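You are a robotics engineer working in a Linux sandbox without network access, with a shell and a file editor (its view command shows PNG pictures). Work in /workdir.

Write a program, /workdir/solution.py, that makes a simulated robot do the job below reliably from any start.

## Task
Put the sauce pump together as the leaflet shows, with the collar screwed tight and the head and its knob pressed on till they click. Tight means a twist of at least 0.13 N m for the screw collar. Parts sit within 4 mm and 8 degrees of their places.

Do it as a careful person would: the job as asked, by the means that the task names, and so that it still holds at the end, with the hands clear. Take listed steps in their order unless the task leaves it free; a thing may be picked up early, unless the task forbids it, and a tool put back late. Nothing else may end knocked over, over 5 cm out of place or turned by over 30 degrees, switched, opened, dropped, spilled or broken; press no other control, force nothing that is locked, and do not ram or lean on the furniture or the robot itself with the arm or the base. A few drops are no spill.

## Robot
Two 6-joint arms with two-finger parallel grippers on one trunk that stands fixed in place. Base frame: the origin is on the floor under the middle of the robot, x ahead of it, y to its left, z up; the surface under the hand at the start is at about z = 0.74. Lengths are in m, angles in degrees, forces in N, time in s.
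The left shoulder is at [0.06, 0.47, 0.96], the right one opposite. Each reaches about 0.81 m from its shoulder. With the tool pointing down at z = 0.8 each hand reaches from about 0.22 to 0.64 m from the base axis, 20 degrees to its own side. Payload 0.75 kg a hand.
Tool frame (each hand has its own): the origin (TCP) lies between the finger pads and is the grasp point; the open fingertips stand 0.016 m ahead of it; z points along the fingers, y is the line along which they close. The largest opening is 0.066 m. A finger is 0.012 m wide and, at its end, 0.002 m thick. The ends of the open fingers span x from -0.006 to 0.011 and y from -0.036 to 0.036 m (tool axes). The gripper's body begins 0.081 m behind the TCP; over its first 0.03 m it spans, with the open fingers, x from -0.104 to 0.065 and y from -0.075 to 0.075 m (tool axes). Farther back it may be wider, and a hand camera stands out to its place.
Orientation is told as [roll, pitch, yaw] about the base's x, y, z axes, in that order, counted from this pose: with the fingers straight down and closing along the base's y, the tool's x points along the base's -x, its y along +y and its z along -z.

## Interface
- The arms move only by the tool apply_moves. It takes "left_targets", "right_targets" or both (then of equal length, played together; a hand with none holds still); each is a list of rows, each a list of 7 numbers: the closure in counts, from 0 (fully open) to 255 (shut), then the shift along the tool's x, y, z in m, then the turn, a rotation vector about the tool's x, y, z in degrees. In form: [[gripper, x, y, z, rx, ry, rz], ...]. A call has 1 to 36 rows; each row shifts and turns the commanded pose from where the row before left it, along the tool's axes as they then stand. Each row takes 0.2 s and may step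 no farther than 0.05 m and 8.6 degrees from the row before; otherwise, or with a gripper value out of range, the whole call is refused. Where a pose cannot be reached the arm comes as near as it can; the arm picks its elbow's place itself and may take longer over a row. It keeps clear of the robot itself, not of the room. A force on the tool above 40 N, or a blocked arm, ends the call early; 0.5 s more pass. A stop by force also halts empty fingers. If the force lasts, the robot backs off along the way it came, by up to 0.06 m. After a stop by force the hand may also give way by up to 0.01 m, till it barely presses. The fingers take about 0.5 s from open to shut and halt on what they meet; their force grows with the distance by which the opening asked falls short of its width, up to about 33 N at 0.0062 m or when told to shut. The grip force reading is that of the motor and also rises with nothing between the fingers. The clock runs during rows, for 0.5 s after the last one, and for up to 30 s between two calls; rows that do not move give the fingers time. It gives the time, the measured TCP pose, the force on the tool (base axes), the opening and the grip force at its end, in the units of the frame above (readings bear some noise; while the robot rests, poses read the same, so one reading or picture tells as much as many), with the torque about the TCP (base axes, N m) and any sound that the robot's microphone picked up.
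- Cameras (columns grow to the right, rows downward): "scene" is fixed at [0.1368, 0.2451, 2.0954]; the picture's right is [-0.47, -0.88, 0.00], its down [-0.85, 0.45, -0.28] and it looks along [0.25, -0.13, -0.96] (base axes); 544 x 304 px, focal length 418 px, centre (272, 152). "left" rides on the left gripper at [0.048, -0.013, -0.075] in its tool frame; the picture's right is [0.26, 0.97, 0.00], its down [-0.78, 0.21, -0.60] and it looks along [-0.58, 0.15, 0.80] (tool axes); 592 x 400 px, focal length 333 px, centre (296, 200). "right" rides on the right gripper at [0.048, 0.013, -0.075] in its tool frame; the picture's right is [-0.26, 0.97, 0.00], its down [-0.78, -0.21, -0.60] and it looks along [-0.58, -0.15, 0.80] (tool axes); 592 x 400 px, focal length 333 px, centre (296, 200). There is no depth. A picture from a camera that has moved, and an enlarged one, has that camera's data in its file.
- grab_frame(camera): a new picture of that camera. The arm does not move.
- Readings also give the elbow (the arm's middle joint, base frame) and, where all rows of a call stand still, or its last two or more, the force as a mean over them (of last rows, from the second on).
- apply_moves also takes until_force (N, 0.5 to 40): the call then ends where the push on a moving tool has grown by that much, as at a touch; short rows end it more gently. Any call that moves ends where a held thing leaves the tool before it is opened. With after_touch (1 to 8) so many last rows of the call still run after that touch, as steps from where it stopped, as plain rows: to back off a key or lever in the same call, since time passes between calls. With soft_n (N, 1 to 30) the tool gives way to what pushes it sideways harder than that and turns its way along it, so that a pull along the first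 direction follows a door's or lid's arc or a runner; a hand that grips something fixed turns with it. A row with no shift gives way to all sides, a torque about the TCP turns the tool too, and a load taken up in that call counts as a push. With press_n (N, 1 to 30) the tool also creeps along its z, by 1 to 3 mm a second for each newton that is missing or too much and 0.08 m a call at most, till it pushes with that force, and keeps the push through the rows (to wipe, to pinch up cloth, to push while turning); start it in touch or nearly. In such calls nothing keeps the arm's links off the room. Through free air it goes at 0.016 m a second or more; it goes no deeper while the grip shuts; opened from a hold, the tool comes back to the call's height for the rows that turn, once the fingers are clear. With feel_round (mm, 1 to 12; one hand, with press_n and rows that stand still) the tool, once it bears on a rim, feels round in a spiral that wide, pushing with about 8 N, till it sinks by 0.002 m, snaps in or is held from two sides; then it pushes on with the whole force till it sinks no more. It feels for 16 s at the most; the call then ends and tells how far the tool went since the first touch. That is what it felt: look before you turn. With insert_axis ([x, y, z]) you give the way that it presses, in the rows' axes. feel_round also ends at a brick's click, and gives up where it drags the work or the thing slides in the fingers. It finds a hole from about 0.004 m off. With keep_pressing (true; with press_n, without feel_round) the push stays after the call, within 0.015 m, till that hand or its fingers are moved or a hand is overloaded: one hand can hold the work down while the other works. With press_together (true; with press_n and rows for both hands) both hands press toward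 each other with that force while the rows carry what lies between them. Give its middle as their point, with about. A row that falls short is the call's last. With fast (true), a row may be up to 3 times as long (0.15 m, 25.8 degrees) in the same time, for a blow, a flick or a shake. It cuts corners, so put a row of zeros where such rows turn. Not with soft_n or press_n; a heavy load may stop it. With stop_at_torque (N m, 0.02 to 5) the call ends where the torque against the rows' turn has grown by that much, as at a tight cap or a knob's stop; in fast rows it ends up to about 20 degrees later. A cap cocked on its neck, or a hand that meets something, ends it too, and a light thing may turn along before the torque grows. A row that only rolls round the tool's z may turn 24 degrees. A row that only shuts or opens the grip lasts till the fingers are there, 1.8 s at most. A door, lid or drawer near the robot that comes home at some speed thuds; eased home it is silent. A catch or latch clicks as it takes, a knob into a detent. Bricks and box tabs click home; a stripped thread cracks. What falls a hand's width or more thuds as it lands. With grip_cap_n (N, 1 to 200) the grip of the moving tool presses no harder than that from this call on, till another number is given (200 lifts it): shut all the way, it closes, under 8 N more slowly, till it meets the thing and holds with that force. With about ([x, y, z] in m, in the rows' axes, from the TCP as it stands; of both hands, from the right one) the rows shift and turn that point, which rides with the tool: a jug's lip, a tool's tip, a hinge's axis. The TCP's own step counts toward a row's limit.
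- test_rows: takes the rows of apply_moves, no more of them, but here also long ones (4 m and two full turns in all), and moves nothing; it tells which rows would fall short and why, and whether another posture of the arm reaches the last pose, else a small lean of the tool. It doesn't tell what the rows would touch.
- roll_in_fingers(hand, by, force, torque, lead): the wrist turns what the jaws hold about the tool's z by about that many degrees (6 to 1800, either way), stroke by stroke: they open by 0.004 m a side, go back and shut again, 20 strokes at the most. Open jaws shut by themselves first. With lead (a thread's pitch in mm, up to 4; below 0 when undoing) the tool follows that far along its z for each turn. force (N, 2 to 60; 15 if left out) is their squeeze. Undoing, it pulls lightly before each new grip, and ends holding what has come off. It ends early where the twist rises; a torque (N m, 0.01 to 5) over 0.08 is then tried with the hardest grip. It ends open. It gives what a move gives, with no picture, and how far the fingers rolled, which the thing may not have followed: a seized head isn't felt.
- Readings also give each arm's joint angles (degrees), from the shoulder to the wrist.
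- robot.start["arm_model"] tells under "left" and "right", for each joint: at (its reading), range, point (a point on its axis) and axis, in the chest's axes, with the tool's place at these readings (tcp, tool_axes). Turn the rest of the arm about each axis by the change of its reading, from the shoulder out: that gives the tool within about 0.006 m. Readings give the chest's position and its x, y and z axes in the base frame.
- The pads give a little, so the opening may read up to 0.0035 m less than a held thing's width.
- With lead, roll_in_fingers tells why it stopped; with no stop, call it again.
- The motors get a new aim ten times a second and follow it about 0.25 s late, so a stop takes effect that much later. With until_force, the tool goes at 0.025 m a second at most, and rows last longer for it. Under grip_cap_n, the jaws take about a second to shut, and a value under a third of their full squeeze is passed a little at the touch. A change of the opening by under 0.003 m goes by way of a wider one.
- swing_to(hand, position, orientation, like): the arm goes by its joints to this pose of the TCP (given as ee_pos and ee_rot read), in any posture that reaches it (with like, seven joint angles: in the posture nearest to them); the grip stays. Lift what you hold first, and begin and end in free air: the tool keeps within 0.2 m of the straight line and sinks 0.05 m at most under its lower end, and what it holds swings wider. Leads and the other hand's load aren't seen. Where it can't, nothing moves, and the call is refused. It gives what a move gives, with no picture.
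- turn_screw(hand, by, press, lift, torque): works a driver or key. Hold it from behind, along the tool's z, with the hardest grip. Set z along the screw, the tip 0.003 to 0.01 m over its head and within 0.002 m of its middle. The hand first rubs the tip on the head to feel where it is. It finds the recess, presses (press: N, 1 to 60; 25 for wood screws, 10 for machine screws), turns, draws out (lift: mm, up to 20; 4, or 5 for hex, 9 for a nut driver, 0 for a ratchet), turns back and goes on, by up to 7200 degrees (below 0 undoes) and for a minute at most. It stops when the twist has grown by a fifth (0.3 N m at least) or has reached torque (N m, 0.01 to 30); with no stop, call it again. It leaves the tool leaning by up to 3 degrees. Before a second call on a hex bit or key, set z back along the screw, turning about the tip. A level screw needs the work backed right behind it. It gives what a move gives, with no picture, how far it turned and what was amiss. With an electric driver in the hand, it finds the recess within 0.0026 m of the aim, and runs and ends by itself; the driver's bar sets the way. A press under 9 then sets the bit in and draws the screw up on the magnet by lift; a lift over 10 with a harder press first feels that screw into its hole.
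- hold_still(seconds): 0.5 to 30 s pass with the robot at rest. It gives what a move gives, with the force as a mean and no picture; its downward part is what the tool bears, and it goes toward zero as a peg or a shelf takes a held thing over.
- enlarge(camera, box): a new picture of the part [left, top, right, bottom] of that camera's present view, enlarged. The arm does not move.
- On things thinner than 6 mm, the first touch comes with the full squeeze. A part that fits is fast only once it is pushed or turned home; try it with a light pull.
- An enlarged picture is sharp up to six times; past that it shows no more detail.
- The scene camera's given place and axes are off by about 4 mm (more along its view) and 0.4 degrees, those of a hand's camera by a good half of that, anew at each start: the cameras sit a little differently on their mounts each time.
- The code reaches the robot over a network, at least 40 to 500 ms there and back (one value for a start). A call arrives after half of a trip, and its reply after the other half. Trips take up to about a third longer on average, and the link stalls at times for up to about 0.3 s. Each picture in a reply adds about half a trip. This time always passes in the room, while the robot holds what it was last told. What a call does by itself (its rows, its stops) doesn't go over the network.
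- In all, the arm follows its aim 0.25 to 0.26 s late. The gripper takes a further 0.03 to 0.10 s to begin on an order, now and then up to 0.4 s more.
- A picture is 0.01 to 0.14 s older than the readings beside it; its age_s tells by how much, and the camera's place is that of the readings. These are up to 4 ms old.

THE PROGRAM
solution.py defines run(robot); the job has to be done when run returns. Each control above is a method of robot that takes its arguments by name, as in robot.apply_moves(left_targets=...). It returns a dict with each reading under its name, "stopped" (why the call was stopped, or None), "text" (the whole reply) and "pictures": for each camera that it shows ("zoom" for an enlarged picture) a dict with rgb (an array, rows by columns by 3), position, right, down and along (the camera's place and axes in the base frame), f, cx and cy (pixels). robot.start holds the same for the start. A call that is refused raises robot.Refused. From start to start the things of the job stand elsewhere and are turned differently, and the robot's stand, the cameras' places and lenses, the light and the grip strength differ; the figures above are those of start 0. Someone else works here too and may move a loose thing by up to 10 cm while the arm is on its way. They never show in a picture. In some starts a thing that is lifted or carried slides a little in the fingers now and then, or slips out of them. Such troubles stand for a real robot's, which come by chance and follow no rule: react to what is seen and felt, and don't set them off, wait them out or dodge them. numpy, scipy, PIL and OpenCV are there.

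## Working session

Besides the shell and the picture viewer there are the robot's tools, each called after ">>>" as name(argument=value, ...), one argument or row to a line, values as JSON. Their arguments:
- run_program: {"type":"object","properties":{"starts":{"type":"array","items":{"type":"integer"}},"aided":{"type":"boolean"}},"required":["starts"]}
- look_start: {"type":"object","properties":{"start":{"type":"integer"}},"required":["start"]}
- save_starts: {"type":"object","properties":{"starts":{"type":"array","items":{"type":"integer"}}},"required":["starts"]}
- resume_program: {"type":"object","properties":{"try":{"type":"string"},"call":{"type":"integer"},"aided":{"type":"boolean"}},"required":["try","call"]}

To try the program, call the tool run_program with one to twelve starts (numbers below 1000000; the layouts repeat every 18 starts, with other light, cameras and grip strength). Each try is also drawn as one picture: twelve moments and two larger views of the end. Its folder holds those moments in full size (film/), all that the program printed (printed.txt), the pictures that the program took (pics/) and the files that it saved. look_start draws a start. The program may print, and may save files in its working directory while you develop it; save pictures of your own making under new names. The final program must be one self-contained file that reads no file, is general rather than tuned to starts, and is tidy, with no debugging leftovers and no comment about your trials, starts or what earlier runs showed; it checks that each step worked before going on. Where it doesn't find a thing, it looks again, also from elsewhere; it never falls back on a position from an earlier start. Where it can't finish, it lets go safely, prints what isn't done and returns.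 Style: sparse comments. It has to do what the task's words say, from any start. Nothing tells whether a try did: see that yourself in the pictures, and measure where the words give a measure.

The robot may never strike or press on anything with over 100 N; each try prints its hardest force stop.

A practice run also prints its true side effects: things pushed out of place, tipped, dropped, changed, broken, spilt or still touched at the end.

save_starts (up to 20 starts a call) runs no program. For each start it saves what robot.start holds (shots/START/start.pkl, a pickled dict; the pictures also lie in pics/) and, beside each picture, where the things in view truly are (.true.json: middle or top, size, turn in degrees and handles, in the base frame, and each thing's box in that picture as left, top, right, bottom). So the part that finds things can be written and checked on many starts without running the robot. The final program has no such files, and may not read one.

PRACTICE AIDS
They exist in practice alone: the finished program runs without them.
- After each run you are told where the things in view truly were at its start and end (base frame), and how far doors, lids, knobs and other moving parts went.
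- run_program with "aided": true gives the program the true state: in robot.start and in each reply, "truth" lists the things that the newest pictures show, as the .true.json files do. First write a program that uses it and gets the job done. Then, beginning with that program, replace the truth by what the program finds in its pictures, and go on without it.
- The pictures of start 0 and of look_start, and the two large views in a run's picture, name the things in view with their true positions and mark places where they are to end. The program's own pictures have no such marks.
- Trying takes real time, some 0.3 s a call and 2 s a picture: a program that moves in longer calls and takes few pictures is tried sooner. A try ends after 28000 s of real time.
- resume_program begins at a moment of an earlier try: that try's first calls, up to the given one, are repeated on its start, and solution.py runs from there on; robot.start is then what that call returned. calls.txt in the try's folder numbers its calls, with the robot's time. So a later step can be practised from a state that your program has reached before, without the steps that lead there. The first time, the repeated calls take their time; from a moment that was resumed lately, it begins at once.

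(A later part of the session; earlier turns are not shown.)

```bash
cd /workdir && ls src && wc -l src/*.py && ls runs | tail -8 && cat dev.py | head -80
```

```text
a_core.py
b_vision.py
c_shapes.py
d_calib.py
dbg.py
e_find.py
f_plan.py
g_job.py
zdebug.py
   379 src/a_core.py
   145 src/b_vision.py
   275 src/c_shapes.py
    79 src/d_calib.py
    27 src/dbg.py
   192 src/e_find.py
   233 src/f_plan.py
   787 src/g_job.py
   123 src/zdebug.py
  2240 total
055_start442
055_start444
055_start447
055_start449
056_start438
056_start440
056_start444
056_start447
import glob,json,pickle,time,sys,os
for f in sorted(glob.glob('/workdir/src/[a-y]_*.py')): exec(compile(open(f).read(),f,'exec'))
from PIL import Image
from util import mont
np.set_printoptions(precision=4,suppress=True,linewidth=170)
def mm(v): return '('+' '.join('%.1f'%x for x in np.ravel(v)*1000)+')'
def picture(a):
    r,n=a.split(':'); f=glob.glob('/workdir/runs/%s*/pics/%s*.png'%(r,n))[0]
    j=json.load(open(f[:-4]+'.json')); j['rgb']=np.array(Image.open(f).convert('RGB')); return j
def draw(view,things,pose=None,k=1,others=(),edges=False):
    im=(255*np.clip(view.rgb/255,0,1)**.7).astype(np.uint8)
    im=cv2.resize(im,None,fx=k,fy=k,interpolation=cv2.INTER_CUBIC)
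    eye=(pose or (view.p,))[0]
    for t in things:
        X,T,_=t.edges(eye,max(4/k/view.scale(t.middle),.0005),[o for o in [*things,*others] if o is not t])
        X=X[view.sees(X)]
        for u in view.project(X,pose): 
            if abs(u).max()<5000: cv2.circle(im,tuple(((u+.5)*k*16-8).round().astype(int).tolist()),14,(255,255,0),-1,cv2.LINE_AA,4)
    return im
class Data:
    def __init__(s,d):
        s.dir=d; s.views=pickle.load(open(d+'/views.pkl','rb'))
        fs=sorted(f for f in glob.glob(d+'/pics/*.png') if '/000_' not in f); assert len(fs)==len(s.views),(len(fs),len(s.views))
        for v,f in zip(s.views,fs): v['file']=f
        s.truth=s.views[0]['truth']
        for v in s.views[1:]:
            for k,t in v.get('truth',{}).items(): s.truth.setdefault(k,t)
        s.board=np.array(s.truth['board']['centre'][:2]+[0.])
        s.arms={}
        for n in ('left','right'):
            a=Arm.__new__(Arm)
            class Rb: start={n+'_finger_gap':.066,n+'_ee_rot':[0,0,0],n+'_ee_pos':[.35,0.2*(1 if n=='left' else -1),1.],'pictures':{k:s.pic(d+'/pics/000_%s.png'%k) for k in (n,'scene')}}
            s.arms[n]=Arm(Rb,n)
    def pic(s,f):
        j=json.load(open(f[:-4]+'.json')); j['rgb']=np.array(Image.open(f).convert('RGB')); return j
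    def view(s,v):
        a=s.arms[v['arm']]; p=s.pic(v['file'])
        if a.gain is None: a.gain=colour_gain(p['rgb'])
        w=View(p,a.gain); w.q=v['q']; w.gap=v['gap']; w.p,w.R=a.camera(w.q); w.hands=[Hand(a.side,*a.pose(w.q),v['gap'],2)]; w.doubt=np.array([1,1,.8,.2,.2,.2]); w.truth=v['truth']
        return w
    def of(s,arm,tag): return [s.view(v) for v in s.views if v.get('arm')==arm and v['tag']==tag]
    def scene(s):
        p=s.pic(s.views[0]['file']); g=colour_gain(p['rgb']); rgb=cv2.resize(p['rgb'],None,fx=4,fy=4)
        for v in s.views:
            if v['tag']=='tile':
                x,y=v['box']; t=s.pic(v['file']); rgb[4*y:4*y+304,4*x:4*x+544]=t['rgb']
        return View(dict(p,rgb=rgb,f=4*p['f'],cx=4*p['cx'],cy=4*p['cy']),g)
def true(t):
    n=t['name'].split()[-1]; h=SHAPES[n].height; R=spin(2,t['yaw']-(90 if n=='head' else 0)); c=np.array(t['centre'])
    return Thing(n,c-R@[.033*(n=='head'),0,t['size'][2]/2],R)
DIRS=sorted(glob.glob('/workdir/runs/02[56]_*'),key=lambda d:int(d.split('start')[-1]))
def crop(v,t,size,px=250,others=()):
    c=v.project(t.middle); h=size*v.scale(t.middle)/2; k=px/2/h
    w=View.__new__(View); w.__dict__=dict(v.__dict__); w.rgb=cv2.warpAffine(v.rgb,np.array([[k,0,px/2-k*c[0]],[0,k,px/2-k*c[1]]]),(px,px),flags=cv2.INTER_CUBIC); w.f=v.f*k; w.centre=px/2+k*(v.centre-c)
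    return draw(w,[t,*others])
def both(n=7):
    a,b=[pickle.load(open('/tmp/ims%d.pkl'%k,'rb')) for k in (0,1)]; mont((a[0]+b[0])[:35],n,'pics/m1.png',labels=a[1]+b[1])

class Replay:
    """r=Replay('032_start0'); r.view(K) ; r.at(call) -> table with things"""
    def __init__(s,run):
        s.dir='/workdir/runs/'+run; s.views,s.snaps=pickle.load(open(s.dir+'/state.pkl','rb'))
        s.files=sorted((f for f in glob.glob(s.dir+'/pics/*.png') if '/000_' not in f),key=lambda f:int(f.split('/')[-1].split('_')[0]))
    def view(s,k):
        m=s.views[k]; f=s.files[k-1]; j=json.load(open(f[:-4]+'.json')); j['rgb']=np.array(Image.open(f).convert('RGB'))
        v=View(j,m['gain']); v.p,v.R,v.doubt=m['p'],m['R'],m['doubt']; v.hands=[Hand(*h) for h in m['hands']]; return v
    def at(s,call,label=''):
        n=[x for x in s.snaps if x['call']<=call and label in x['label']][-1]; t=Table(n['board']); t.things={a[0]:Thing(*a) for a in n['things']}; t.stack=n['stack']; t.snap=n
        t.held=next((Thing(*a['held']).moved(a['p'],a['R']) for a in n['arms'] if a['held']),None); return t
def arm_of(snap,i):
    s=snap['arms'][i]; a=Arm.__new__(Arm); a.side=1-2*i; a.name=('left','right')[i]; a.errors=s['errors']; a.mount_p=s['mount_p']
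    a.lens_R=Rotation.from_matrix(spin(2,-14.8*a.side)@np.array([[0,-0.802,-0.5973],[1,0,0],[0,-0.5973,0.802]])).as_matrix(); a.lens_p=np.array([0.045,-0.0127*a.side,-0.075])
    a.mount_R=s['R'].T@a.camera(s['q'])[1]; a.q,a.p,a.R,a.gap=s['q'],s['p'],s['R'],s['gap']; a.held=s['held'] and Thing(*s['held']); a.bias=np.zeros((2,6)); return a
def job_at(run,call,label=''):
    r=Replay(run); t=r.at(call,label); j=Job.__new__(Job); j.table=t; j.things=t.things; j.arms=[arm_of(t.snap,i) for i in (0,1)]; j.planner=Planner(t,j.arms); j.planner.front=t.snap['front']; j.r=r; return j
def over(run,k=1):
    d=pickle.load(open('/workdir/runs/%s/over%d.pkl'%(run,k),'rb')); v=View.__new__(View)
    v.rgb=d['rgb'].astype(np.float32); v.p,v.R,v.f,v.centre,v.board=d['p'],d['R'],d['f'],d['centre'],d['board']; v.doubt,v.hands,v.colours=np.zeros(6),[],{}; return v
def truths(run):
    sn=pickle.load(open('/workdir/runs/%s/state.pkl'%run,'rb'))[1]; T=sn[-1]['truth']; s0=sn[0]; c=[a for a in s0['things'] if a[0]=='crock'][0]
```

```bash
cd /workdir && cat src/g_job.py
```

```text
# ---------------------------------------------------------------- the job

ORDER = ("barrel", "ball", "spring", "plunger", "collar", "head", "knob")
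INSIDE = ("ball", "spring")
CLICKING = ("head", "knob")
TIGHT = 0.091
LINE_UP = 0.0055
PLAY = 0.002
ATTEMPTS = 8
DETOURS = sorted(product((0, 7, 14, 28), (0, 0.05, 0.12), (0, 0.05, 0.12)), key=lambda k: k[0] + 200 * (k[1] + k[2]))


def label_turn(before, after):
    """How far the crock has turned clockwise between two maps of its ink."""
    shared, turn = max(((before & np.roll(after, (up, k), (0, 1))).sum(), k / 2) for k in range(-16, 40) for up in range(-3, 4))
    if shared < 0.45 * min(before.sum(), after.sum()) + 40:
        raise Trouble("the crock's label does not show")
    return turn


class Job:
    def __init__(self, robot):
        self.robot = robot
        self.arms = [Arm(robot, "left"), Arm(robot, "right")]
        self.table = self.planner = self.things = None
        self.watcher, self.posts = self.arms[0], []
        self.offered, self.offers = {}, 0

    # ---- getting about

    def other(self, arm):
        return self.arms[arm is self.arms[0]]

    def room(self, arm, hands=()):
        other = self.other(arm)
        return Room(self.table, [*self.things.values()] + ([other.carried()] if other.held else []), [other.hand(), *hands])

    def travel(self, arm, q):
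        """Goes to the joints q by the lowest path that keeps clear."""
        if not reachable(q):
            raise Trouble("the %s arm does not reach" % arm.name)
        room, best = self.room(arm), NO_WAY
        for detour in DETOURS:
            path = arm.sweep(q, *detour)
            hands = [Hand(arm.side, *arm.pose(k), arm.gap) for k in path]
            clear, P = np.array([room.clearance(hand, arm.held) for hand in hands]), np.array([hand.p for hand in hands])
            need = np.minimum(clear[0] + 0.3 * norm(P - P[0]), clear[-1] + 0.3 * norm(P - P[-1])).clip(max=0.035)
            best = min(best, ((need - clear).max(), path), key=first)
            if best[0] < 0.008:
                break
        stop = arm.follow([*best[1][1:], q])
        self.other(arm).read(arm.reply)
        arm.must(stop)

    def park(self, arm):
        if arm.aim is None:
            arm.swing(PARK)
        if abs(arm.q - arm.home).max() < 4:
            return
        if self.table is None:
            arm.swing(arm.home)
        else:
            self.travel(arm, arm.home)

    def outlooks(self, arm, scene, points, hiding, fars, tilts, turns, hands=()):
        """Postures whose picture takes in the scene and shows the points, the best first: cost, joints, line of sight."""
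        room, found, target = self.room(arm, hands), [], (scene.min(0) + scene.max(0)) / 2
        for far, tilt, turn in product(fars, tilts, turns):
            q = arm.viewpoint(target, far, tilt, turn, 0.45)
            if q is not None and room.clearance(Hand(arm.side, *arm.pose(q), OPENING)) > 0.035:
                eye = arm.camera(q)[0]
                shown = unhidden(points, eye, hiding)
                for hand in (self.other(arm).hand(), *hands):
                    shown &= ~hand.hides(points, eye, 0.002)
                cost = 0.2 * posture_cost(q) + 8 - 5 * shown.mean() - 3 * arm.covers(q, scene).mean()
                found.append((cost + 6 * abs(far - fars[0]) + abs(tilt - tilts[0]) / 40 + abs(turn - turns[0]) / 200,
                              q, target - eye))
        if not found:
            raise Trouble("the %s arm finds no place to look from" % arm.name)
        return sorted(found, key=first)

    # ---- looking round

    def overview(self):
        """The fixed camera's picture, with the work area pieced together from enlargements."""
        for arm in self.arms:
            self.park(arm)
        whole = self.robot.grab_frame(camera="scene")["pictures"]["scene"]
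        gain = colour_gain(whole["rgb"])
        if self.table is None:
            board = None if gain is None else find_board(View(whole, gain))
            if board is None:
                raise Trouble("the board is not in sight")
            self.table = Table(board)
            self.things, self.planner = self.table.things, Planner(self.table, self.arms)
        size = np.array(whole["rgb"].shape[1::-1])
        tile = size // 4
        area = np.array(list(product(np.linspace(-0.27, 0.17, 12), np.linspace(-0.42, 0.4, 20), (0.74, 0.8))))
        u = np.clip(View(whole, 1).project(area + np.append(self.table.board[:2], 0)), 0, size - 1)
        low = u.min(0).astype(int)
        rgb = cv2.resize(whole["rgb"], None, fx=4, fy=4)
        for x, y in np.minimum(low + np.unique((u - low) // tile, axis=0).astype(int) * tile, size - tile).tolist():
            area = [x, y, x + int(tile[0]), y + int(tile[1])]
            zoom = self.robot.enlarge(camera="scene", box=area)["pictures"]["zoom"]["rgb"]
            rgb[4 * y:4 * area[3], 4 * x:4 * area[2]] = cv2.resize(zoom, (4 * tile).tolist())
        view = View(dict(whole, rgb=rgb, **{k: 4 * whole[k] for k in ("f", "cx", "cy")}), 1 if gain is None else gain)
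        true_up(view, self.table.board)
        return view

    def survey(self):
        """Finds the crock and all loose parts from above."""
        view, table = self.overview(), self.table
        table.find_bare(view)
        lost = {}
        for name in ("crock", "knob", "ball", "collar", "barrel", "plunger", "head", "spring"):
            if name in table.stack[1:] or any(arm.held and arm.held.name == name for arm in self.arms):
                continue
            merit = table.confirm([view], [self.things[name]])[0] if name in self.things else 0
            if merit > 0.5:
                table.blank(view, self.things[name])
            else:
                lost[name] = max(1.1 * merit, 0.4)
        for name, bar in lost.items():
            for seated in table.stack[1:]:
                if seated in self.things:
                    table.blank(view, self.things[seated])
            merit, thing = table.search(view, name, table.spots())
            if merit > bar:
                table.note(thing)
                table.blank(view, thing)

    def hunt(self, name):
        """Looks for a part with the hands' cameras, all over the table."""
        for arm in self.arms:
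            self.park(self.other(arm))
            for x, y in ((-0.2, 0.3), (0.06, 0.3), (0.08, 0.08), (-0.18, 0.08)):
                spot = np.append(self.table.board[:2] + [x, y * arm.side], BOARD_Z)[None]
                self.travel(arm, self.outlooks(arm, spot, spot, [], (0.4, 0.33), (0, -10, 10, 20), (0, -25, 25))[0][1])
                view = arm.look()
                for known in self.table.others(name):
                    if known.name != "spring" and known.shape.pieces[0].colour in ("pale", "chrome"):
                        self.table.blank(view, known)
                merit, thing = self.table.search(view, name, spot + grid(0.16, 0.08, np.eye(3)[:2]))
                if merit > 0.5:
                    return self.table.note(thing)
        raise Trouble("the %s is nowhere to be seen" % name)

    def calibrate(self, arm):
        """Shows the arm's camera the board and the crock from several sides."""
        board, crock, views = np.append(self.table.board[:2], BOARD_Z), self.things.get("crock"), []
        middle = crock.middle if crock else board + 0.05 * UP
        self.park(self.other(arm))
        arm.grip = 0
        for target, far, tilt, turn in ((board + [-0.12, 0.3 * arm.side, 0], 0.33, 0, -10),
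                                        (board + [0.12, 0.28 * arm.side, 0], 0.35, 15, 10),
                                        (middle, 0.32, 25, -45), (middle, 0.27, 30, -10),
                                        (middle, 0.32, 25, 40), (middle, 0.45, 20, 5)):
            postures = [arm.viewpoint(target, far, tilt + more, turn) for more in range(0, 33, 8)]
            postures = [q for q in postures if q is not None and arm.pose(q)[0][2] > 0.92]
            if postures:
                self.travel(arm, postures[0])
                views.append(arm.look())
                if len(views) == 2:
                    arm.fingers(0.02, 3)
                    narrow = arm.look()
                    arm.grip = 0
        misses = calibrate(arm, views, self.table.board, crock), find_fingers(arm, [views[1], narrow])
        arm.read(arm.reply)
        if max(misses) > 1.5:
            raise Trouble("the %s arm could not be calibrated" % arm.name)
        arm.calibrated = crock is not None

    def sight(self, arm, name, earlier=()):
        """Updates a loose part's pose from a new picture. Returns the pictures that show it there."""
        table, thing = self.table, self.things[name]
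        view = arm.look(thing.middle, 0.06 + 2 * thing.shape.size)
        if earlier:
            view.doubt = np.zeros(6)
        merit, found = table.confirm([view], [thing] + table.leanings(table.best_shift(view, thing, 0.012, 0.002)[1]))
        if merit < 0.4:
            view, earlier = arm.look(), ()
            merit, found = table.search(view, name, thing.middle + grid(0.08, 0.08, np.eye(3)[:2]))
            if merit < 0.45:
                table.mistaken.append((name, self.things.pop(name).middle))
                raise Trouble("the %s is not where it was" % name)
        elif earlier and norm(found.middle - thing.middle) < 0.008:
            merit, found = table.confirm([*earlier, view], [thing] + table.leanings(found))
        else:
            earlier = ()
        self.things[name] = found
        return [*earlier, view]

    # ---- picking up

    def pick(self, name):
        """Takes the part up. Returns the arm and the pose to set it down in, or None if it can go to its seat."""
        if name not in self.things:
            self.hunt(name)
        looker, views = None, ()
        for k in range(7):
            arm, held, R, goal = self.planner.plan(self.things[name], looker, k)
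            self.park(self.other(arm))
            before, room = self.things[name], self.planner.room(name)
            if looker is not arm:
                looker, arm.grip = arm, 0
                points = before.at(before.shape.cloud[::5])
                self.travel(arm, self.outlooks(arm, points, points, self.table.others(name), (0.26, 0.32),
                                               (8, 0, 16, 26, 36), (-12, 12, -36, 36))[0][1])
                views = self.sight(arm, name)
                continue
            arm.grip = closure(open_gap(name))
            self.travel(arm, arm.solve(room.tool_for(before, held, R)[0] - 0.05 * R[:, 2] + 0.01 * UP, R))
            views = self.sight(arm, name, views[-1:])
            thing = self.things[name]
            if norm(thing.middle - before.middle) < 0.006 and thing.turn_from(before) < 6:
                self.planner.failed.append((name, arm, R))
                self.grasp(arm, thing, room.tool_for(thing, held, R)[0], R)
                self.planner.failed.pop()
                return arm, goal
        raise Trouble("the %s does not stay put" % name)

    def close_on(self, arm, name, p, R):
        arm.line(p + 0.012 * UP, R)
        arm.stroke(p, R)
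        if arm.p[2] - p[2] > 0.008:
            raise Trouble("the fingers do not get round the %s" % name)
        arm.settle(p, tol=0.001)
        arm.fingers(0, 4, grip_cap_n=200)
        if not -0.0048 < arm.gap - GRIPS[name][2] < 0.002:
            raise Trouble("the fingers closed to %.0f mm on the %s" % (1000 * arm.gap, name))

    def grasp(self, arm, thing, p, R):
        self.close_on(arm, thing.name, p, R)
        arm.carry(self.things.pop(thing.name))
        self.offers = 0
        point, axis = arm.held.at(pinch(arm.held)), arm.held.axis
        arm.held = arm.held.moved([0, -point[1], 0], rot(np.cross(axis, unit(axis * [1, 0, 1]))), point)
        self.lift(arm)

    def lift(self, arm):
        """Raises the hand till what it holds is free."""
        rise = 0.05
        if arm.held and norm((arm.carried().p - self.things["crock"].p)[:2]) < 0.04:
            top = max(thing.top[2] for name, thing in self.things.items() if name in self.table.stack)
            rise = max(top + HOVER - arm.carried().p[2], 0.005)
        arm.retreat(rise * UP, 0.008)

    # ---- setting down

    def scene(self, thing):
        """What to take in of the pump and a part over or on it."""
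        return np.r_[thing.at(thing.shape.corners[::7]), self.things["crock"].top + around(0.04, -0.026, np.arange(6))]

    def watch(self, thing, q):
        if abs(q - self.watcher.q).max() > 4:
            self.travel(self.watcher, q)
        scene = self.scene(thing)
        middle = (scene.min(0) + scene.max(0)) / 2
        view = self.watcher.look(middle, 2.1 * norm(scene - middle).max())
        view.hands.append(self.other(self.watcher).hand())
        return view

    def watch_twice(self, thing):
        return [self.watch(thing, q) for q in sorted(self.posts, key=lambda q: abs(q - self.watcher.q).max())]

    def watch_posts(self, thing, points):
        self.watcher.grip = 0
        return self.outlooks(self.watcher, self.scene(thing), points, [], (0.25, 0.3, 0.36, 0.42), (28, 20, 12, 36),
                             (0, -15, 15, -30, 30, -45, 45))

    def find_crock(self, views, others=()):
        known = self.things["crock"]
        shifted = self.table.best_shift(views[0], known, 0.024, 0.002)[1]
        built = [self.things[n] for n in self.table.stack[1:] if n in self.things]
        finds = [fit(views, [(crock, crock.top, [2, 2, 0.3, 0.1, 0.1, 0])],
                     [*others] + [thing.moved(crock.p - known.p) for thing in built], (0.004, 0.002, 0.001))
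                 for crock in (known, shifted)]
        (crock,), (share,) = max(finds, key=lambda find: find[1][0])
        if share < 0.35:
            raise Trouble("the crock is not where it was")
        self.table.note(crock)

    def find_in_hand(self, arm, views):
        """Finds the held part, which may have slid or turned between the fingers."""
        name = arm.held.name
        thing, pivot = arm.carried(), arm.carried().at(pinch(arm.held))
        shifts, guesses = grid(0.014, 0.002, arm.R.T[::2]), []
        for turn in range(-30, 31, 5) if name != "ball" else (0,):
            turned = thing.moved(0, rot(arm.R[:, 1] * np.radians(turn)), pivot)
            score = sum(scan(view, turned, shifts) for view in views) - 3 * norm(shifts) - abs(turn) / 500
            guesses.append((score.max(), turned.moved(shifts[score.argmax()])))
        guesses = [guess for _, guess in sorted(guesses, key=first, reverse=True)[:4]]
        kept, slid = (self.table.confirm(views, poses, [3, 3, 3, 3, 3, 3 * (name == "head")]) for poses in ([thing], guesses))
        merit, found = slid if slid[0] > 1.06 * kept[0] else kept
        if merit < 0.25:
            raise Trouble("the %s does not show in the fingers" % name)
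        arm.carry(found)

    def measure(self, arm, views):
        """Fits the held part and the pump to the watcher's pictures and one from the hand that holds it."""
< truncated lines 303-498 >
...roke(goal.p + 0.004 * UP, R, arm.held.p)
        arm.dip(arm.carried().p[2] - goal.p[2] + 0.0015)
        self.let_go(arm)
        self.things[name] = self.table.settled(goal.moved(self.things[name].middle - goal.middle))

    def view_crock(self, arm):
        self.park(self.other(arm))
        arm.grip, points = 0, self.things["crock"].at(SHAPES["crock"].cloud[::9])
        self.travel(arm, self.outlooks(arm, points, points, [], (0.28, 0.34), (22, 12, 32), (0, -20, 20))[0][1])
        self.find_crock([arm.look()])

    def move_crock(self, goal):
        """Takes the crock's weight by its neck or its collar and draws it to the goal."""
        name = "collar" if "collar" in self.table.stack else "crock"
        cost, arm, R = self.planner.lugging(name, goal)
        if cost == np.inf:
            raise Trouble("the crock can't be moved")
        self.view_crock(arm)
        crock, reach = self.things["crock"], GRIPS[name][0] * UP - GRIPS[name][1] * R[:, 2]
        self.travel(arm, arm.solve(self.things[name].p + reach - 0.05 * R[:, 2] + 0.02 * UP, R))
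        self.close_on(arm, name, self.things[name].p + reach, R)
        start, R = arm.p, arm.R
        arm.line(start + 0.006 * UP, R, 0.003, force=10 * UP)
        arm.line(start + 0.006 * UP + goal - crock.p, R, 0.006, force=10 * UP)
        arm.line(start + goal - crock.p, R, 0.003)
        self.table.note(crock.moved(arm.p - start))
        arm.fingers(OPENING, 3)
        self.back_off(arm)
        self.view_crock(arm)
        if norm(self.things["crock"].p - goal) > 0.015:
            raise Trouble("the crock did not come along")

    # ---- screwing

    def wrench_path(self, arm, middle, tilt, azimuths):
        return [arm.solve(middle - GRIPS["collar"][1] * R[:, 2], R) for R in (tilted(a, tilt) for a in azimuths)]

    def widest_turn(self):
        """The arm, the lean and the range of headings with which the collar can be turned farthest in one stroke."""
        room, middle, best = self.planner.room("collar", True), self.things["collar"].at(GRIPS["collar"][0] * UP), NO_WAY
        for arm, tilt in product(self.arms, range(30, 56, 5)):
            azimuths = arm.facing(middle) + np.arange(60, -61, -3)
            costs = np.array([[posture_cost(q) for q in self.wrench_path(arm, middle + dz * UP, tilt, azimuths)]
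                              for dz in (-0.012, 0.02)]).max(0)
            for k in np.nonzero(costs < np.inf)[0]:
                costs[k] += max(1 - room.clearance(Hand(arm.side, middle - 0.01 * UP, tilted(azimuths[k], tilt), OPENING))
                                / 0.008, 0) * 20
            for i, n in product(range(len(costs)), range(8, 30)):
                if i + n < len(costs):
                    best = min(best, (costs[i:i + n + 1].max() / 3 + 90 / n, arm, (tilt, azimuths[i], azimuths[i + n])), key=first)
        if best[0] == np.inf:
            raise Trouble("no arm can turn the collar")
        return best[1], *best[2]

    def twist(self, arm, middle, tilt, start, end, **options):
        """Turns the gripped collar from one heading to another, pressing on it. Returns the moment against that."""
        path = self.wrench_path(arm, middle - 0.0005 * UP, tilt, np.linspace(start, end, int((start - end) / 2.6) + 2)[1:])
        stop = arm.play(arm.lead(path, -4 * UP), **options)
        if stop and "torque" not in stop:
            arm.must(stop)
        return arm.reply[arm.name + "_moment"][2]

    def tighten(self, arm, middle, tilt, end, idle, signs):
        """A stroke in short steps. Returns whether the collar holds against the hand, step after step.

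        The signs of that are a moment well above the idle one, and the crock turning along, which takes 0.3 N m."""
        inks = [self.lettering(self.other(arm))]
        while heading(arm.R[:, 2]) - end > 3 and len(inks) < 20:
            now, grip = heading(arm.R[:, 2]), 6 if len(inks) < 3 else 10
            twist = self.twist(arm, middle, tilt, now, max(now - 7, end), stop_at_torque=0.5, grip_cap_n=grip) - idle
            inks.append(self.lettering(self.other(arm)))
            dragged = label_turn(inks[-3:][0], inks[-1]) > 3
            signs.append(sum([twist > 0.14, twist > 0.34, dragged]))
            if dragged or sum(signs[-6:]) > 2:
                break
        return sum(signs[-6:]) > 2

    def screw(self):
        """Turns the collar down stroke by stroke till it is tight, while the other hand watches the crock."""
        arm, tilt, start, end = self.widest_turn()
        arm.grip, R, point = 0, tilted(start, tilt), GRIPS["collar"][0] * UP
        middle, back = self.things["collar"].at(point), np.linspace((start + end) / 2, start, 8)
        hands = [Hand(arm.side, middle, tilted(azimuth, tilt), OPENING) for azimuth in np.linspace(start, end, 5)]
        self.face_crock(self.other(arm), 25 * arm.side, hands)
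        S = tilted(back[0], tilt)
        self.travel(arm, arm.solve(middle + 0.04 * UP - 0.03 * S[:, 2], S))
        idle, signs, careful = [0.1], [], False
        for _ in range(int(1400 / (start - end))):
            path = arm.straight(middle + 0.023 * UP - GRIPS["collar"][1] * arm.R[:, 2], arm.R, 0.008)
            path += self.wrench_path(arm, middle + 0.023 * UP, tilt, back)
            arm.must(arm.follow(path + self.wrench_path(arm, middle + 0.014 * UP, tilt, [start] * 2)))
            middle, high = self.find_collar(arm)
            p = middle - GRIPS["collar"][1] * R[:, 2]
            arm.line(p, R, 0.005)
            arm.settle(p, tol=0.0015)
            arm.fingers(0, 2, grip_cap_n=6)
            if abs(arm.gap - 0.056) > 0.004:
                raise Trouble("the fingers closed to %.0f mm on the collar" % (1000 * arm.gap))
            careful = careful or high < 0.0019
            tight = careful and self.tighten(arm, middle, tilt, end, max(np.median(idle), 0.1), signs)
            if not careful:
                idle.append(self.twist(arm, middle, tilt, start, end, stop_at_torque=0.2))
                careful = arm.adrift and high < 0.004
            arm.rest()
            arm.fingers(OPENING, 2)
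            if tight:
                return self.back_off(arm)
            back = np.linspace(heading(arm.R[:, 2]), start, int((start - end) / 7) + 2)
        raise Trouble("the collar does not tighten")

    def find_collar(self, arm):
        """The collar's grip point as the hand over it sees it, and how far it has still to go down."""
        view, collar, point = arm.look(), self.things["collar"], GRIPS["collar"][0] * UP
        view.doubt = np.zeros(6)
        foot = np.append(collar.p[:2], self.things["crock"].p[2] + TIGHT)
        guesses = [Thing("collar", foot + shift + dz * UP) for dz in (0.001, 0.004, 0.008)
                   for shift in grid(0.005, 0.005, np.eye(3)[:2])]
        merit, found = self.table.confirm([view], [collar, *guesses], [2, 2, 1.5, 2, 2, 0])
        if merit < 0.3:
            raise Trouble("the collar is not where it was")
        self.table.note(self.things["crock"].moved((found.at(point) - collar.at(point)) * [1, 1, 0]))
        self.things["collar"] = Thing("collar", found.at(point) - point)
        return found.at(point), found.p[2] - self.things["crock"].p[2] - TIGHT

    # ---- the spout

    def lettering(self, arm):
        """Where the hand's camera shows ink on the crock's wall, by height and by half degree of heading."""
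        view = arm.look(self.things["crock"].middle - 0.01 * UP, 0.17)
        view.hands.append(self.other(arm).hand())
        self.find_crock([view])
        foot, (turn, z) = self.things["crock"].p, np.meshgrid(np.arange(0, 360, 0.5), np.arange(0.016, 0.058, 0.001))
        r, g, _ = cv2.split(view.at(view.rgb, view.project(foot + around(0.06, z, np.radians(turn)))) + 1)
        plain = [cv2.morphologyEx(channel, cv2.MORPH_CLOSE, np.ones((1, 15), np.uint8)) for channel in (r, g)]
        return (g < 0.88 * plain[1]) & (r / plain[0] > 1.03 * g / plain[1]) & (abs(wrap(turn - heading(view.p - foot))) < 58)

    def face_crock(self, arm, bearing, hands=()):
        """Takes a hand to the front of the pump, so far off to one side."""
        crock = self.things["crock"]
        self.park(self.other(arm))
        arm.grip = 0
        label = crock.p + around(0.061, 0.035, np.radians(self.planner.front + np.arange(-35, 36, 5)))
        scene = np.r_[label, crock.top + around(0.07, 0.1, np.arange(6))]
        spots = self.outlooks(arm, scene, label, [], (0.3, 0.36), (22, 12, 32), range(45, -20, -10), hands)
        self.travel(arm, min(spots, key=lambda k: k[0] + abs(wrap(heading(-k[2]) - self.planner.front - bearing)) / 15)[1])

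    def find_front(self):
        """The crock's front is the middle of its lettering."""
        for bearing in (0, -20, 20):
            self.face_crock(self.arms[0], bearing)
            ink = np.nonzero(self.lettering(self.arms[0]))[1] / 2
            ends = np.percentile(ink, [0.5, 99.5]) if len(ink) > 200 else (0, 0)
            if 56 < ends[1] - ends[0] < 70:
                self.planner.front = np.mean(ends)
                return
        raise Trouble("the crock's label does not show")

    def spout_error(self):
        views, way = [], heading(self.things["head"].R[:, 0])
        for bearing in (30, 0):
            self.face_crock(self.arms[0], bearing)
            views.append(self.arms[0].look(self.things["crock"].top, 0.26))
            self.find_crock(views[-1:])
        for span in (45, 180):
            turned = [Thing("head", self.things["crock"].p + HOME["head"] * UP, spin(2, way + yaw)) for yaw in range(-span, span, 3)]
            merit, found = self.table.confirm(views, turned, [0.7, 0.7, 1, 0.5, 0.5, 3])
            if merit > 0.5:
                break
        if merit < 0.35:
            raise Trouble("the head does not show")
        self.things["head"] = found
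        return wrap(self.planner.front - heading(found.R[:, 0]))

    def aim_spout(self):
        """Swings the spout to the front by closing the fingers on it where it should be."""
        swing = beyond = 0
        for k in range(6):
            error, head = self.spout_error(), self.things["head"]
            if abs(error) < 2.5 + 0.4 * k:
                return
            beyond = beyond + 0.7 * error if 0 < swing * np.sign(error) < 24 else 0  # The hand gives way a little.
            swing = np.clip(error + beyond, -24, 24)
            way = heading(head.R[:, 0]) + swing
            point = head.p + around(0.052, 0.021, np.radians(way))
            arm, R = min(((arm, tilted(way + 180, tilt)) for arm in self.arms for tilt in range(20, 50, 5)),
                         key=lambda k: sum(posture_cost(k[0].solve(point + dz * UP, k[1])) for dz in (0, 0.06)))
            self.park(self.other(arm))
            p = point - 0.008 * R[:, 2]
            self.travel(arm, arm.solve(p + 0.05 * UP, R))
            arm.line(p + 0.012 * UP, R)
            arm.stroke(p, R)
            arm.settle(p, tol=0.001)
            for gap in (0.05, 0.035, 0.022, 0.01):
                arm.fingers(gap, 1)
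            arm.fingers(0.04, 2)
            self.back_off(arm)
        raise Trouble("the spout does not stay at the front")

    # ---- the whole

    def withdraw(self):
        """Gets both hands clear after a step has failed, keeping hold of a part that is still in the fingers."""
        for arm in self.arms:
            if arm.slipped():
                arm.held = None
            if arm.aim is not None and self.table and abs(arm.q - arm.home).max() > 4:
                if not arm.held and arm.grip:
                    arm.fingers(min(arm.gap + 0.02, OPENING), 3)
                if arm.held or self.room(arm).clearance(arm.hand()) < 0.03 or arm.p[2] < 0.8:
                    self.lift(arm)

    def persist(self, step, *args):
        for k in range(ATTEMPTS):
            try:
                if k:
                    self.withdraw()
                    self.survey()
                return step(*args)
            except Exception as trouble:
                print("trouble:", trouble)
        raise Trouble("no success in %d attempts" % ATTEMPTS)

    def prepare(self):
        if "crock" not in (self.things or {}):
            self.survey()
        for name in ("crock", *ORDER):
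            for arm in self.arms:
                if not arm.calibrated:
                    self.calibrate(arm)
            if name not in self.things:
                self.hunt(name)

    def holder(self):
        return next((arm for arm in self.arms if arm.held), None)

    def uncover(self, name):
        """Fetches a part that is out of reach behind the crock, which is set aside for that and put back."""
        berth = self.planner.berth(self.things[name]) if name in self.things else None
        if berth is not None:
            self.planner.reserved = self.planner.reserved or [self.things["crock"]]
            self.move_crock(berth)
        if self.planner.reserved:
            arm, goal = (self.holder(), None) if self.holder() else self.pick(name)
            self.set_down(arm, goal or self.planner.wayside(arm))
            self.move_crock(self.planner.reserved[0].p)
            self.planner.reserved = []
            if "collar" in self.table.stack:
                self.find_front()

    def fit_part(self, name):
        for _ in range(7):
            if not self.holder() and name in self.offered and self.inspect(name):
                return self.table.stack.append(name)
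            self.uncover(name)
            arm, goal = (self.holder(), None) if self.holder() else self.pick(name)
            if goal or self.offers > 1 or self.planner.seating(arm, arm.held)[0] == np.inf:
                self.set_down(arm, goal or self.planner.wayside(arm))
            else:
                self.install(arm)
        raise Trouble("the %s does not stay in its place" % name)

    def steps(self):
        fetching, fitting = ([("fit the " + name, step, name) for name in ORDER] for step in (self.uncover, self.fit_part))
        return [("find the things", self.prepare), *fetching, *fitting[:5], ("screw the collar tight", self.screw),
                ("find the crock's front", self.find_front), *fitting[5:], ("turn the spout to the front", self.aim_spout)]

    def clear_away(self):
        """Sets down what is still held and parks both hands."""
        self.withdraw()
        for arm in self.arms:
            if arm.held:
                self.park(self.other(arm))
                self.set_down(arm, self.planner.wayside(arm))
        for arm in self.arms:
            self.park(arm)


def run(robot):
    job = Job(robot)
    steps = job.steps()
    try:
        while steps:
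            job.persist(*steps[0][1:])
            steps.pop(0)
    except Trouble:
        print("not done:", ", ".join(dict.fromkeys(step[0] for step in steps)))
    try:
        job.persist(job.clear_away)
    except Trouble:
        print("not done: park the hands")
```

```bash
cd /workdir && sed -n 300,500p src/g_job.py
```

```text
    def measure(self, arm, views):
        """Fits the held part and the pump to the watcher's pictures and one from the hand that holds it."""
        self.table.straighten()
        self.find_crock(views, [arm.carried()])
        views = views + [arm.look()]
        self.find_in_hand(arm, views)
        held = arm.carried()
        names = [name for name in self.table.stack if name in ("crock", "collar", SEATS[held.name][0])]
        loose = [(held, held.middle, [2, 2, 2, 2, 2, 2 * (held.name == "head")])]
        loose += [(self.things[name], self.things[name].top, [0.5, 0.5, 0.3, 0.1, 0.1, 2 * (name == "head")]) for name in names]
        rest = [self.things[name] for name in self.table.stack if name in self.things and name not in names]
        held, crock, *built = fit(views, loose, rest)[0]
        arm.carry(held)
        self.table.note(crock)
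        self.things.update({thing.name: thing for thing in built if norm(thing.top - self.things[thing.name].top) < PLAY})

    def install(self, arm):
        """Lines the held part up over its seat, watched by the other hand, lowers it and lets go."""
        name, self.watcher = arm.held.name, self.other(arm)
        mouth, R = self.things[SEATS[name][0]].top, self.planner.seating(arm, arm.held)[2]
        self.offers += 1
        self.planner.failed.append((name, arm, R))
        self.travel(arm, arm.solve(mouth + (HOVER + 0.02) * UP - R @ arm.held.p, R))
        self.offered.setdefault(name, 0)
        arm.line(mouth + HOVER * UP - R @ arm.held.p, R)
        arm.rest()
        load = arm.carried()
        points = np.r_[load.at(load.shape.cloud[load.shape.cloud[:, 2] < 0.015][::2]), mouth + around(0.012, 0, np.arange(40))]
        posts = self.watch_posts(load, points)
        pair = min(product(posts[:50], repeat=2), key=lambda k: k[0][0] + k[1][0] - min(angle(k[0][2], k[1][2]), 55) / 25)
        self.posts = [q for _, q, _ in pair]
        self.measure(arm, self.watch_twice(load))
        for k in range(5):
            R = self.line_up(arm, R, around(0.0016 * (k > 1), 0, 2.1 * k + self.offers))
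            if name == "ball" or self.enter(arm):
                self.lower(arm, R)
                self.planner.failed.pop()
                return self.let_go(arm)
            arm.retreat(0.014 * UP)
        raise Trouble("the %s does not go in" % name)

    def line_up(self, arm, R, aside):
        """Brings the part upright to just over the mouth, or that far aside. Returns the tool's axes that hold it so."""
        name = arm.held.name
        tol = {"ball": 0.002, "collar": 0.0012}.get(name, 0.0005)
        for k in range(6):
            mouth, load = self.things[SEATS[name][0]].top, arm.carried()
            aim = mouth + aside - arm.drift(mouth, LINE_UP)
            if name != "ball":
                R = frame(R @ arm.held.axis).T @ R
            miss = load.p - aim
            level = abs(miss[2]) < 0.003 and (name == "ball" or angle(load.axis, UP) < 2)
            if k == 0:
                arm.line(aim + 0.008 * UP - R @ arm.held.p, R)
            if k == 0 or not level or norm(miss[:2]) > 0.004:
                arm.stroke(aim, R, arm.held.p)
            arm.settle(aim, arm.held.p, tol)
            if k and level and norm(miss[:2]) < tol + 0.001:
                break
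            self.measure(arm, self.watch_twice(arm.carried()))
        return R

    def enter(self, arm):
        """Dips the part into the mouth. Returns whether it went in."""
        name, arm.sounds = arm.held.name, ""
        level = self.things[SEATS[name][0]].top[2] - (0.003 if name in CLICKING else 0.007)
        for _ in range(3):
            arm.dip(arm.carried().p[2] - level + 0.003)
            if arm.carried().p[2] < level:
                return True
        return False

    def lower(self, arm, R):
        """Takes the part down to its seat, with no more force than it needs."""
        name = arm.held.name
        mouth, seat = self.things[SEATS[name][0]].top, self.planner.seat(name).p
        if name == "ball":
            return
        if name == "collar":
            return self.lower_collar(arm, R)
        if name != "barrel":
            seat[:2] = mouth[:2]
        if name in CLICKING:
            for force in (0, 2, 4, 7, 10, 14, 18):
                if "snap" not in arm.sounds:
                    seat[2] = np.clip(arm.carried().p[2] - 0.001, seat[2] - 0.004, seat[2])
                    arm.line(seat - R @ arm.held.p, R, 0.005, force=-force * UP)
            if "snap" not in arm.sounds:
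                raise Trouble("the %s does not click" % name)
            return
        for force in (0, 2, 4, 7):
            if arm.carried().p[2] - seat[2] > (0.0015 if name == "barrel" else 0.004):
                arm.line(seat - 0.001 * UP - R @ arm.held.p, R, 0.005, force=-force * UP)
        if arm.carried().p[2] - seat[2] > 0.009:
            raise Trouble("the %s is stuck above its seat" % name)

    def lower_collar(self, arm, R):
        """The collar fits the neck closely, so it is lined up once more just above it."""
        for _ in range(3):
            R = frame(R @ arm.held.axis).T @ R
            arm.line(self.planner.seat("collar").p + 0.019 * UP - R @ arm.held.p, R, 0.005)
            self.measure(arm, self.watch_twice(arm.carried()))
            neck = self.things["crock"].top
            arm.settle(neck - arm.drift(neck, 0.008), arm.held.p)
            for _ in range(2):
                arm.dip(arm.carried().p[2] - self.planner.seat("collar").p[2] + 0.001)
                if arm.carried().p[2] - self.planner.seat("collar").p[2] < 0.0025:
                    return

    def let_go(self, arm):
        thing = arm.carried()
        arm.rest()
        arm.fingers(open_gap(thing.name), 3)
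        arm.held, self.things[thing.name] = None, thing
        self.back_off(arm)

    def back_off(self, arm):
        arm.retreat(0.03 * UP - 0.015 * arm.R[:, 2])
        arm.retreat(0.02 * UP - 0.05 * arm.R[:, 2], 0.02)

    def peer(self):
        """A picture straight down the barrel."""
        mouth, best = self.things["barrel"].top, NO_WAY
        rim = mouth + around(0.016, 0, np.arange(6))
        for arm in self.arms:
            room = self.room(arm)
            for turn, tilt, roll in product(range(-45, 46, 15), range(20, 61, 5), range(90, 271, 15)):
                R = tilted(arm.facing(mouth) + turn, tilt) @ spin(2, roll)
                p = mouth + 0.15 * UP - R @ arm.mount_p
                q = arm.solve(p, R)
                cost = posture_cost(q) + (arm is self.watcher)
                if cost < best[0] and arm.covers(q, rim).all() and room.clearance(Hand(arm.side, p, R, OPENING)) > 0.03:
                    best = cost, arm, q
        _, arm, q = best
        if arm is None:
            raise Trouble("no hand can look into the barrel")
        arm.grip = 0
        self.travel(arm, q)
        return arm.look(mouth, 0.05)

    def inside(self, name):
        """Whether the ball's colour or the spring's bright top turn shows down the barrel."""
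        view, barrel = self.peer(), self.things["barrel"]
        barrel = self.table.confirm([view], [barrel], [2, 2, 0.3, 0.1, 0.1, 0])[1]
        thing = Thing(name, barrel.p + (HOME[name] - HOME["barrel"]) * UP)
        if name == "ball":
            merit = scan(view, thing, grid(0.002, 0.001, np.eye(3)[:2])).max()
            return merit > 0.3
        radii, level = np.linspace(-0.003, 0.003, 13)[:, None], view.rgb.mean(2)
        ring, lip = (np.median(view.at(level, view.project(top + around(r + radii, 0, np.arange(40)))).max(0))
                     for top, r in ((thing.top, 0.0101), (barrel.top, 0.0147)))
        return ring > 0.85 * lip

    def seated(self, name):
        """Looks for a part on the pump, from another side each time. Returns whether it sits in its place."""
        seat = Thing(name, self.things["crock"].p + HOME[name] * UP, spin(2, self.planner.front))
        guesses = [self.things.pop(name)] if name in self.things else []
        posts = self.watch_posts(seat, seat.at(seat.shape.cloud[::4]))
        side = 0.01 if self.offered[name] % 2 else -0.03
        view = self.watch(seat, min(posts, key=lambda k: k[0] + side * min(abs(k[1] - self.watcher.q).max(), 50))[1])
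        self.find_crock([view], [seat])
        seat.p = self.things["crock"].p + HOME[name] * UP
        if guesses:
            seat.R = frame(guesses[0].axis).T @ guesses[0].R
        guesses += [seat.moved(k * 0.003 * UP) for k in range(-2, 7)]
        if name == "collar":
            guesses += [Thing(name, seat.p + 0.005 * UP, frame(UP + around(0.12, 0, k))) for k in range(6)]
        merit, thing = self.table.confirm([view], guesses, [0.7, 0.7, 3, 1, 1, 8 * (name == "head")])
        if merit < 0.3:
            return False
        self.things[name] = thing
        return thing.p[2] - seat.p[2] < 0.003

    def inspect(self, name):
        """Whether a part that has left the fingers over the pump is in its place."""
        if name in self.things and norm((self.things[name].p - self.things["crock"].p)[:2]) > 0.04:
            return False
        for _ in range(2):
            self.offered[name] += 1
            if name in INSIDE:
                self.things.pop(name, None)
            if self.inside(name) if name in INSIDE else self.seated(name):
                return True
        if name not in self.things:
            self.survey()
        return False

    def set_down(self, arm, goal):
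        name = arm.held.name
        cost, goal, R = self.planner.room(name).handle(arm, arm.held, alike(goal))
        if cost == np.inf:
            raise Trouble("the %s can't be set down as it is held" % name)
        self.travel(arm, arm.solve(goal.p + 0.04 * UP - R @ arm.held.p, R))
        self.find_in_hand(arm, [arm.look()])
        if name != "ball":
            R = rot(np.cross(R @ arm.held.axis, goal.axis)) @ R
        arm.line(goal.p + 0.012 * UP - R @ arm.held.p, R)
        arm.stroke(goal.p + 0.004 * UP, R, arm.held.p)
        arm.dip(arm.carried().p[2] - goal.p[2] + 0.0015)
        self.let_go(arm)
```

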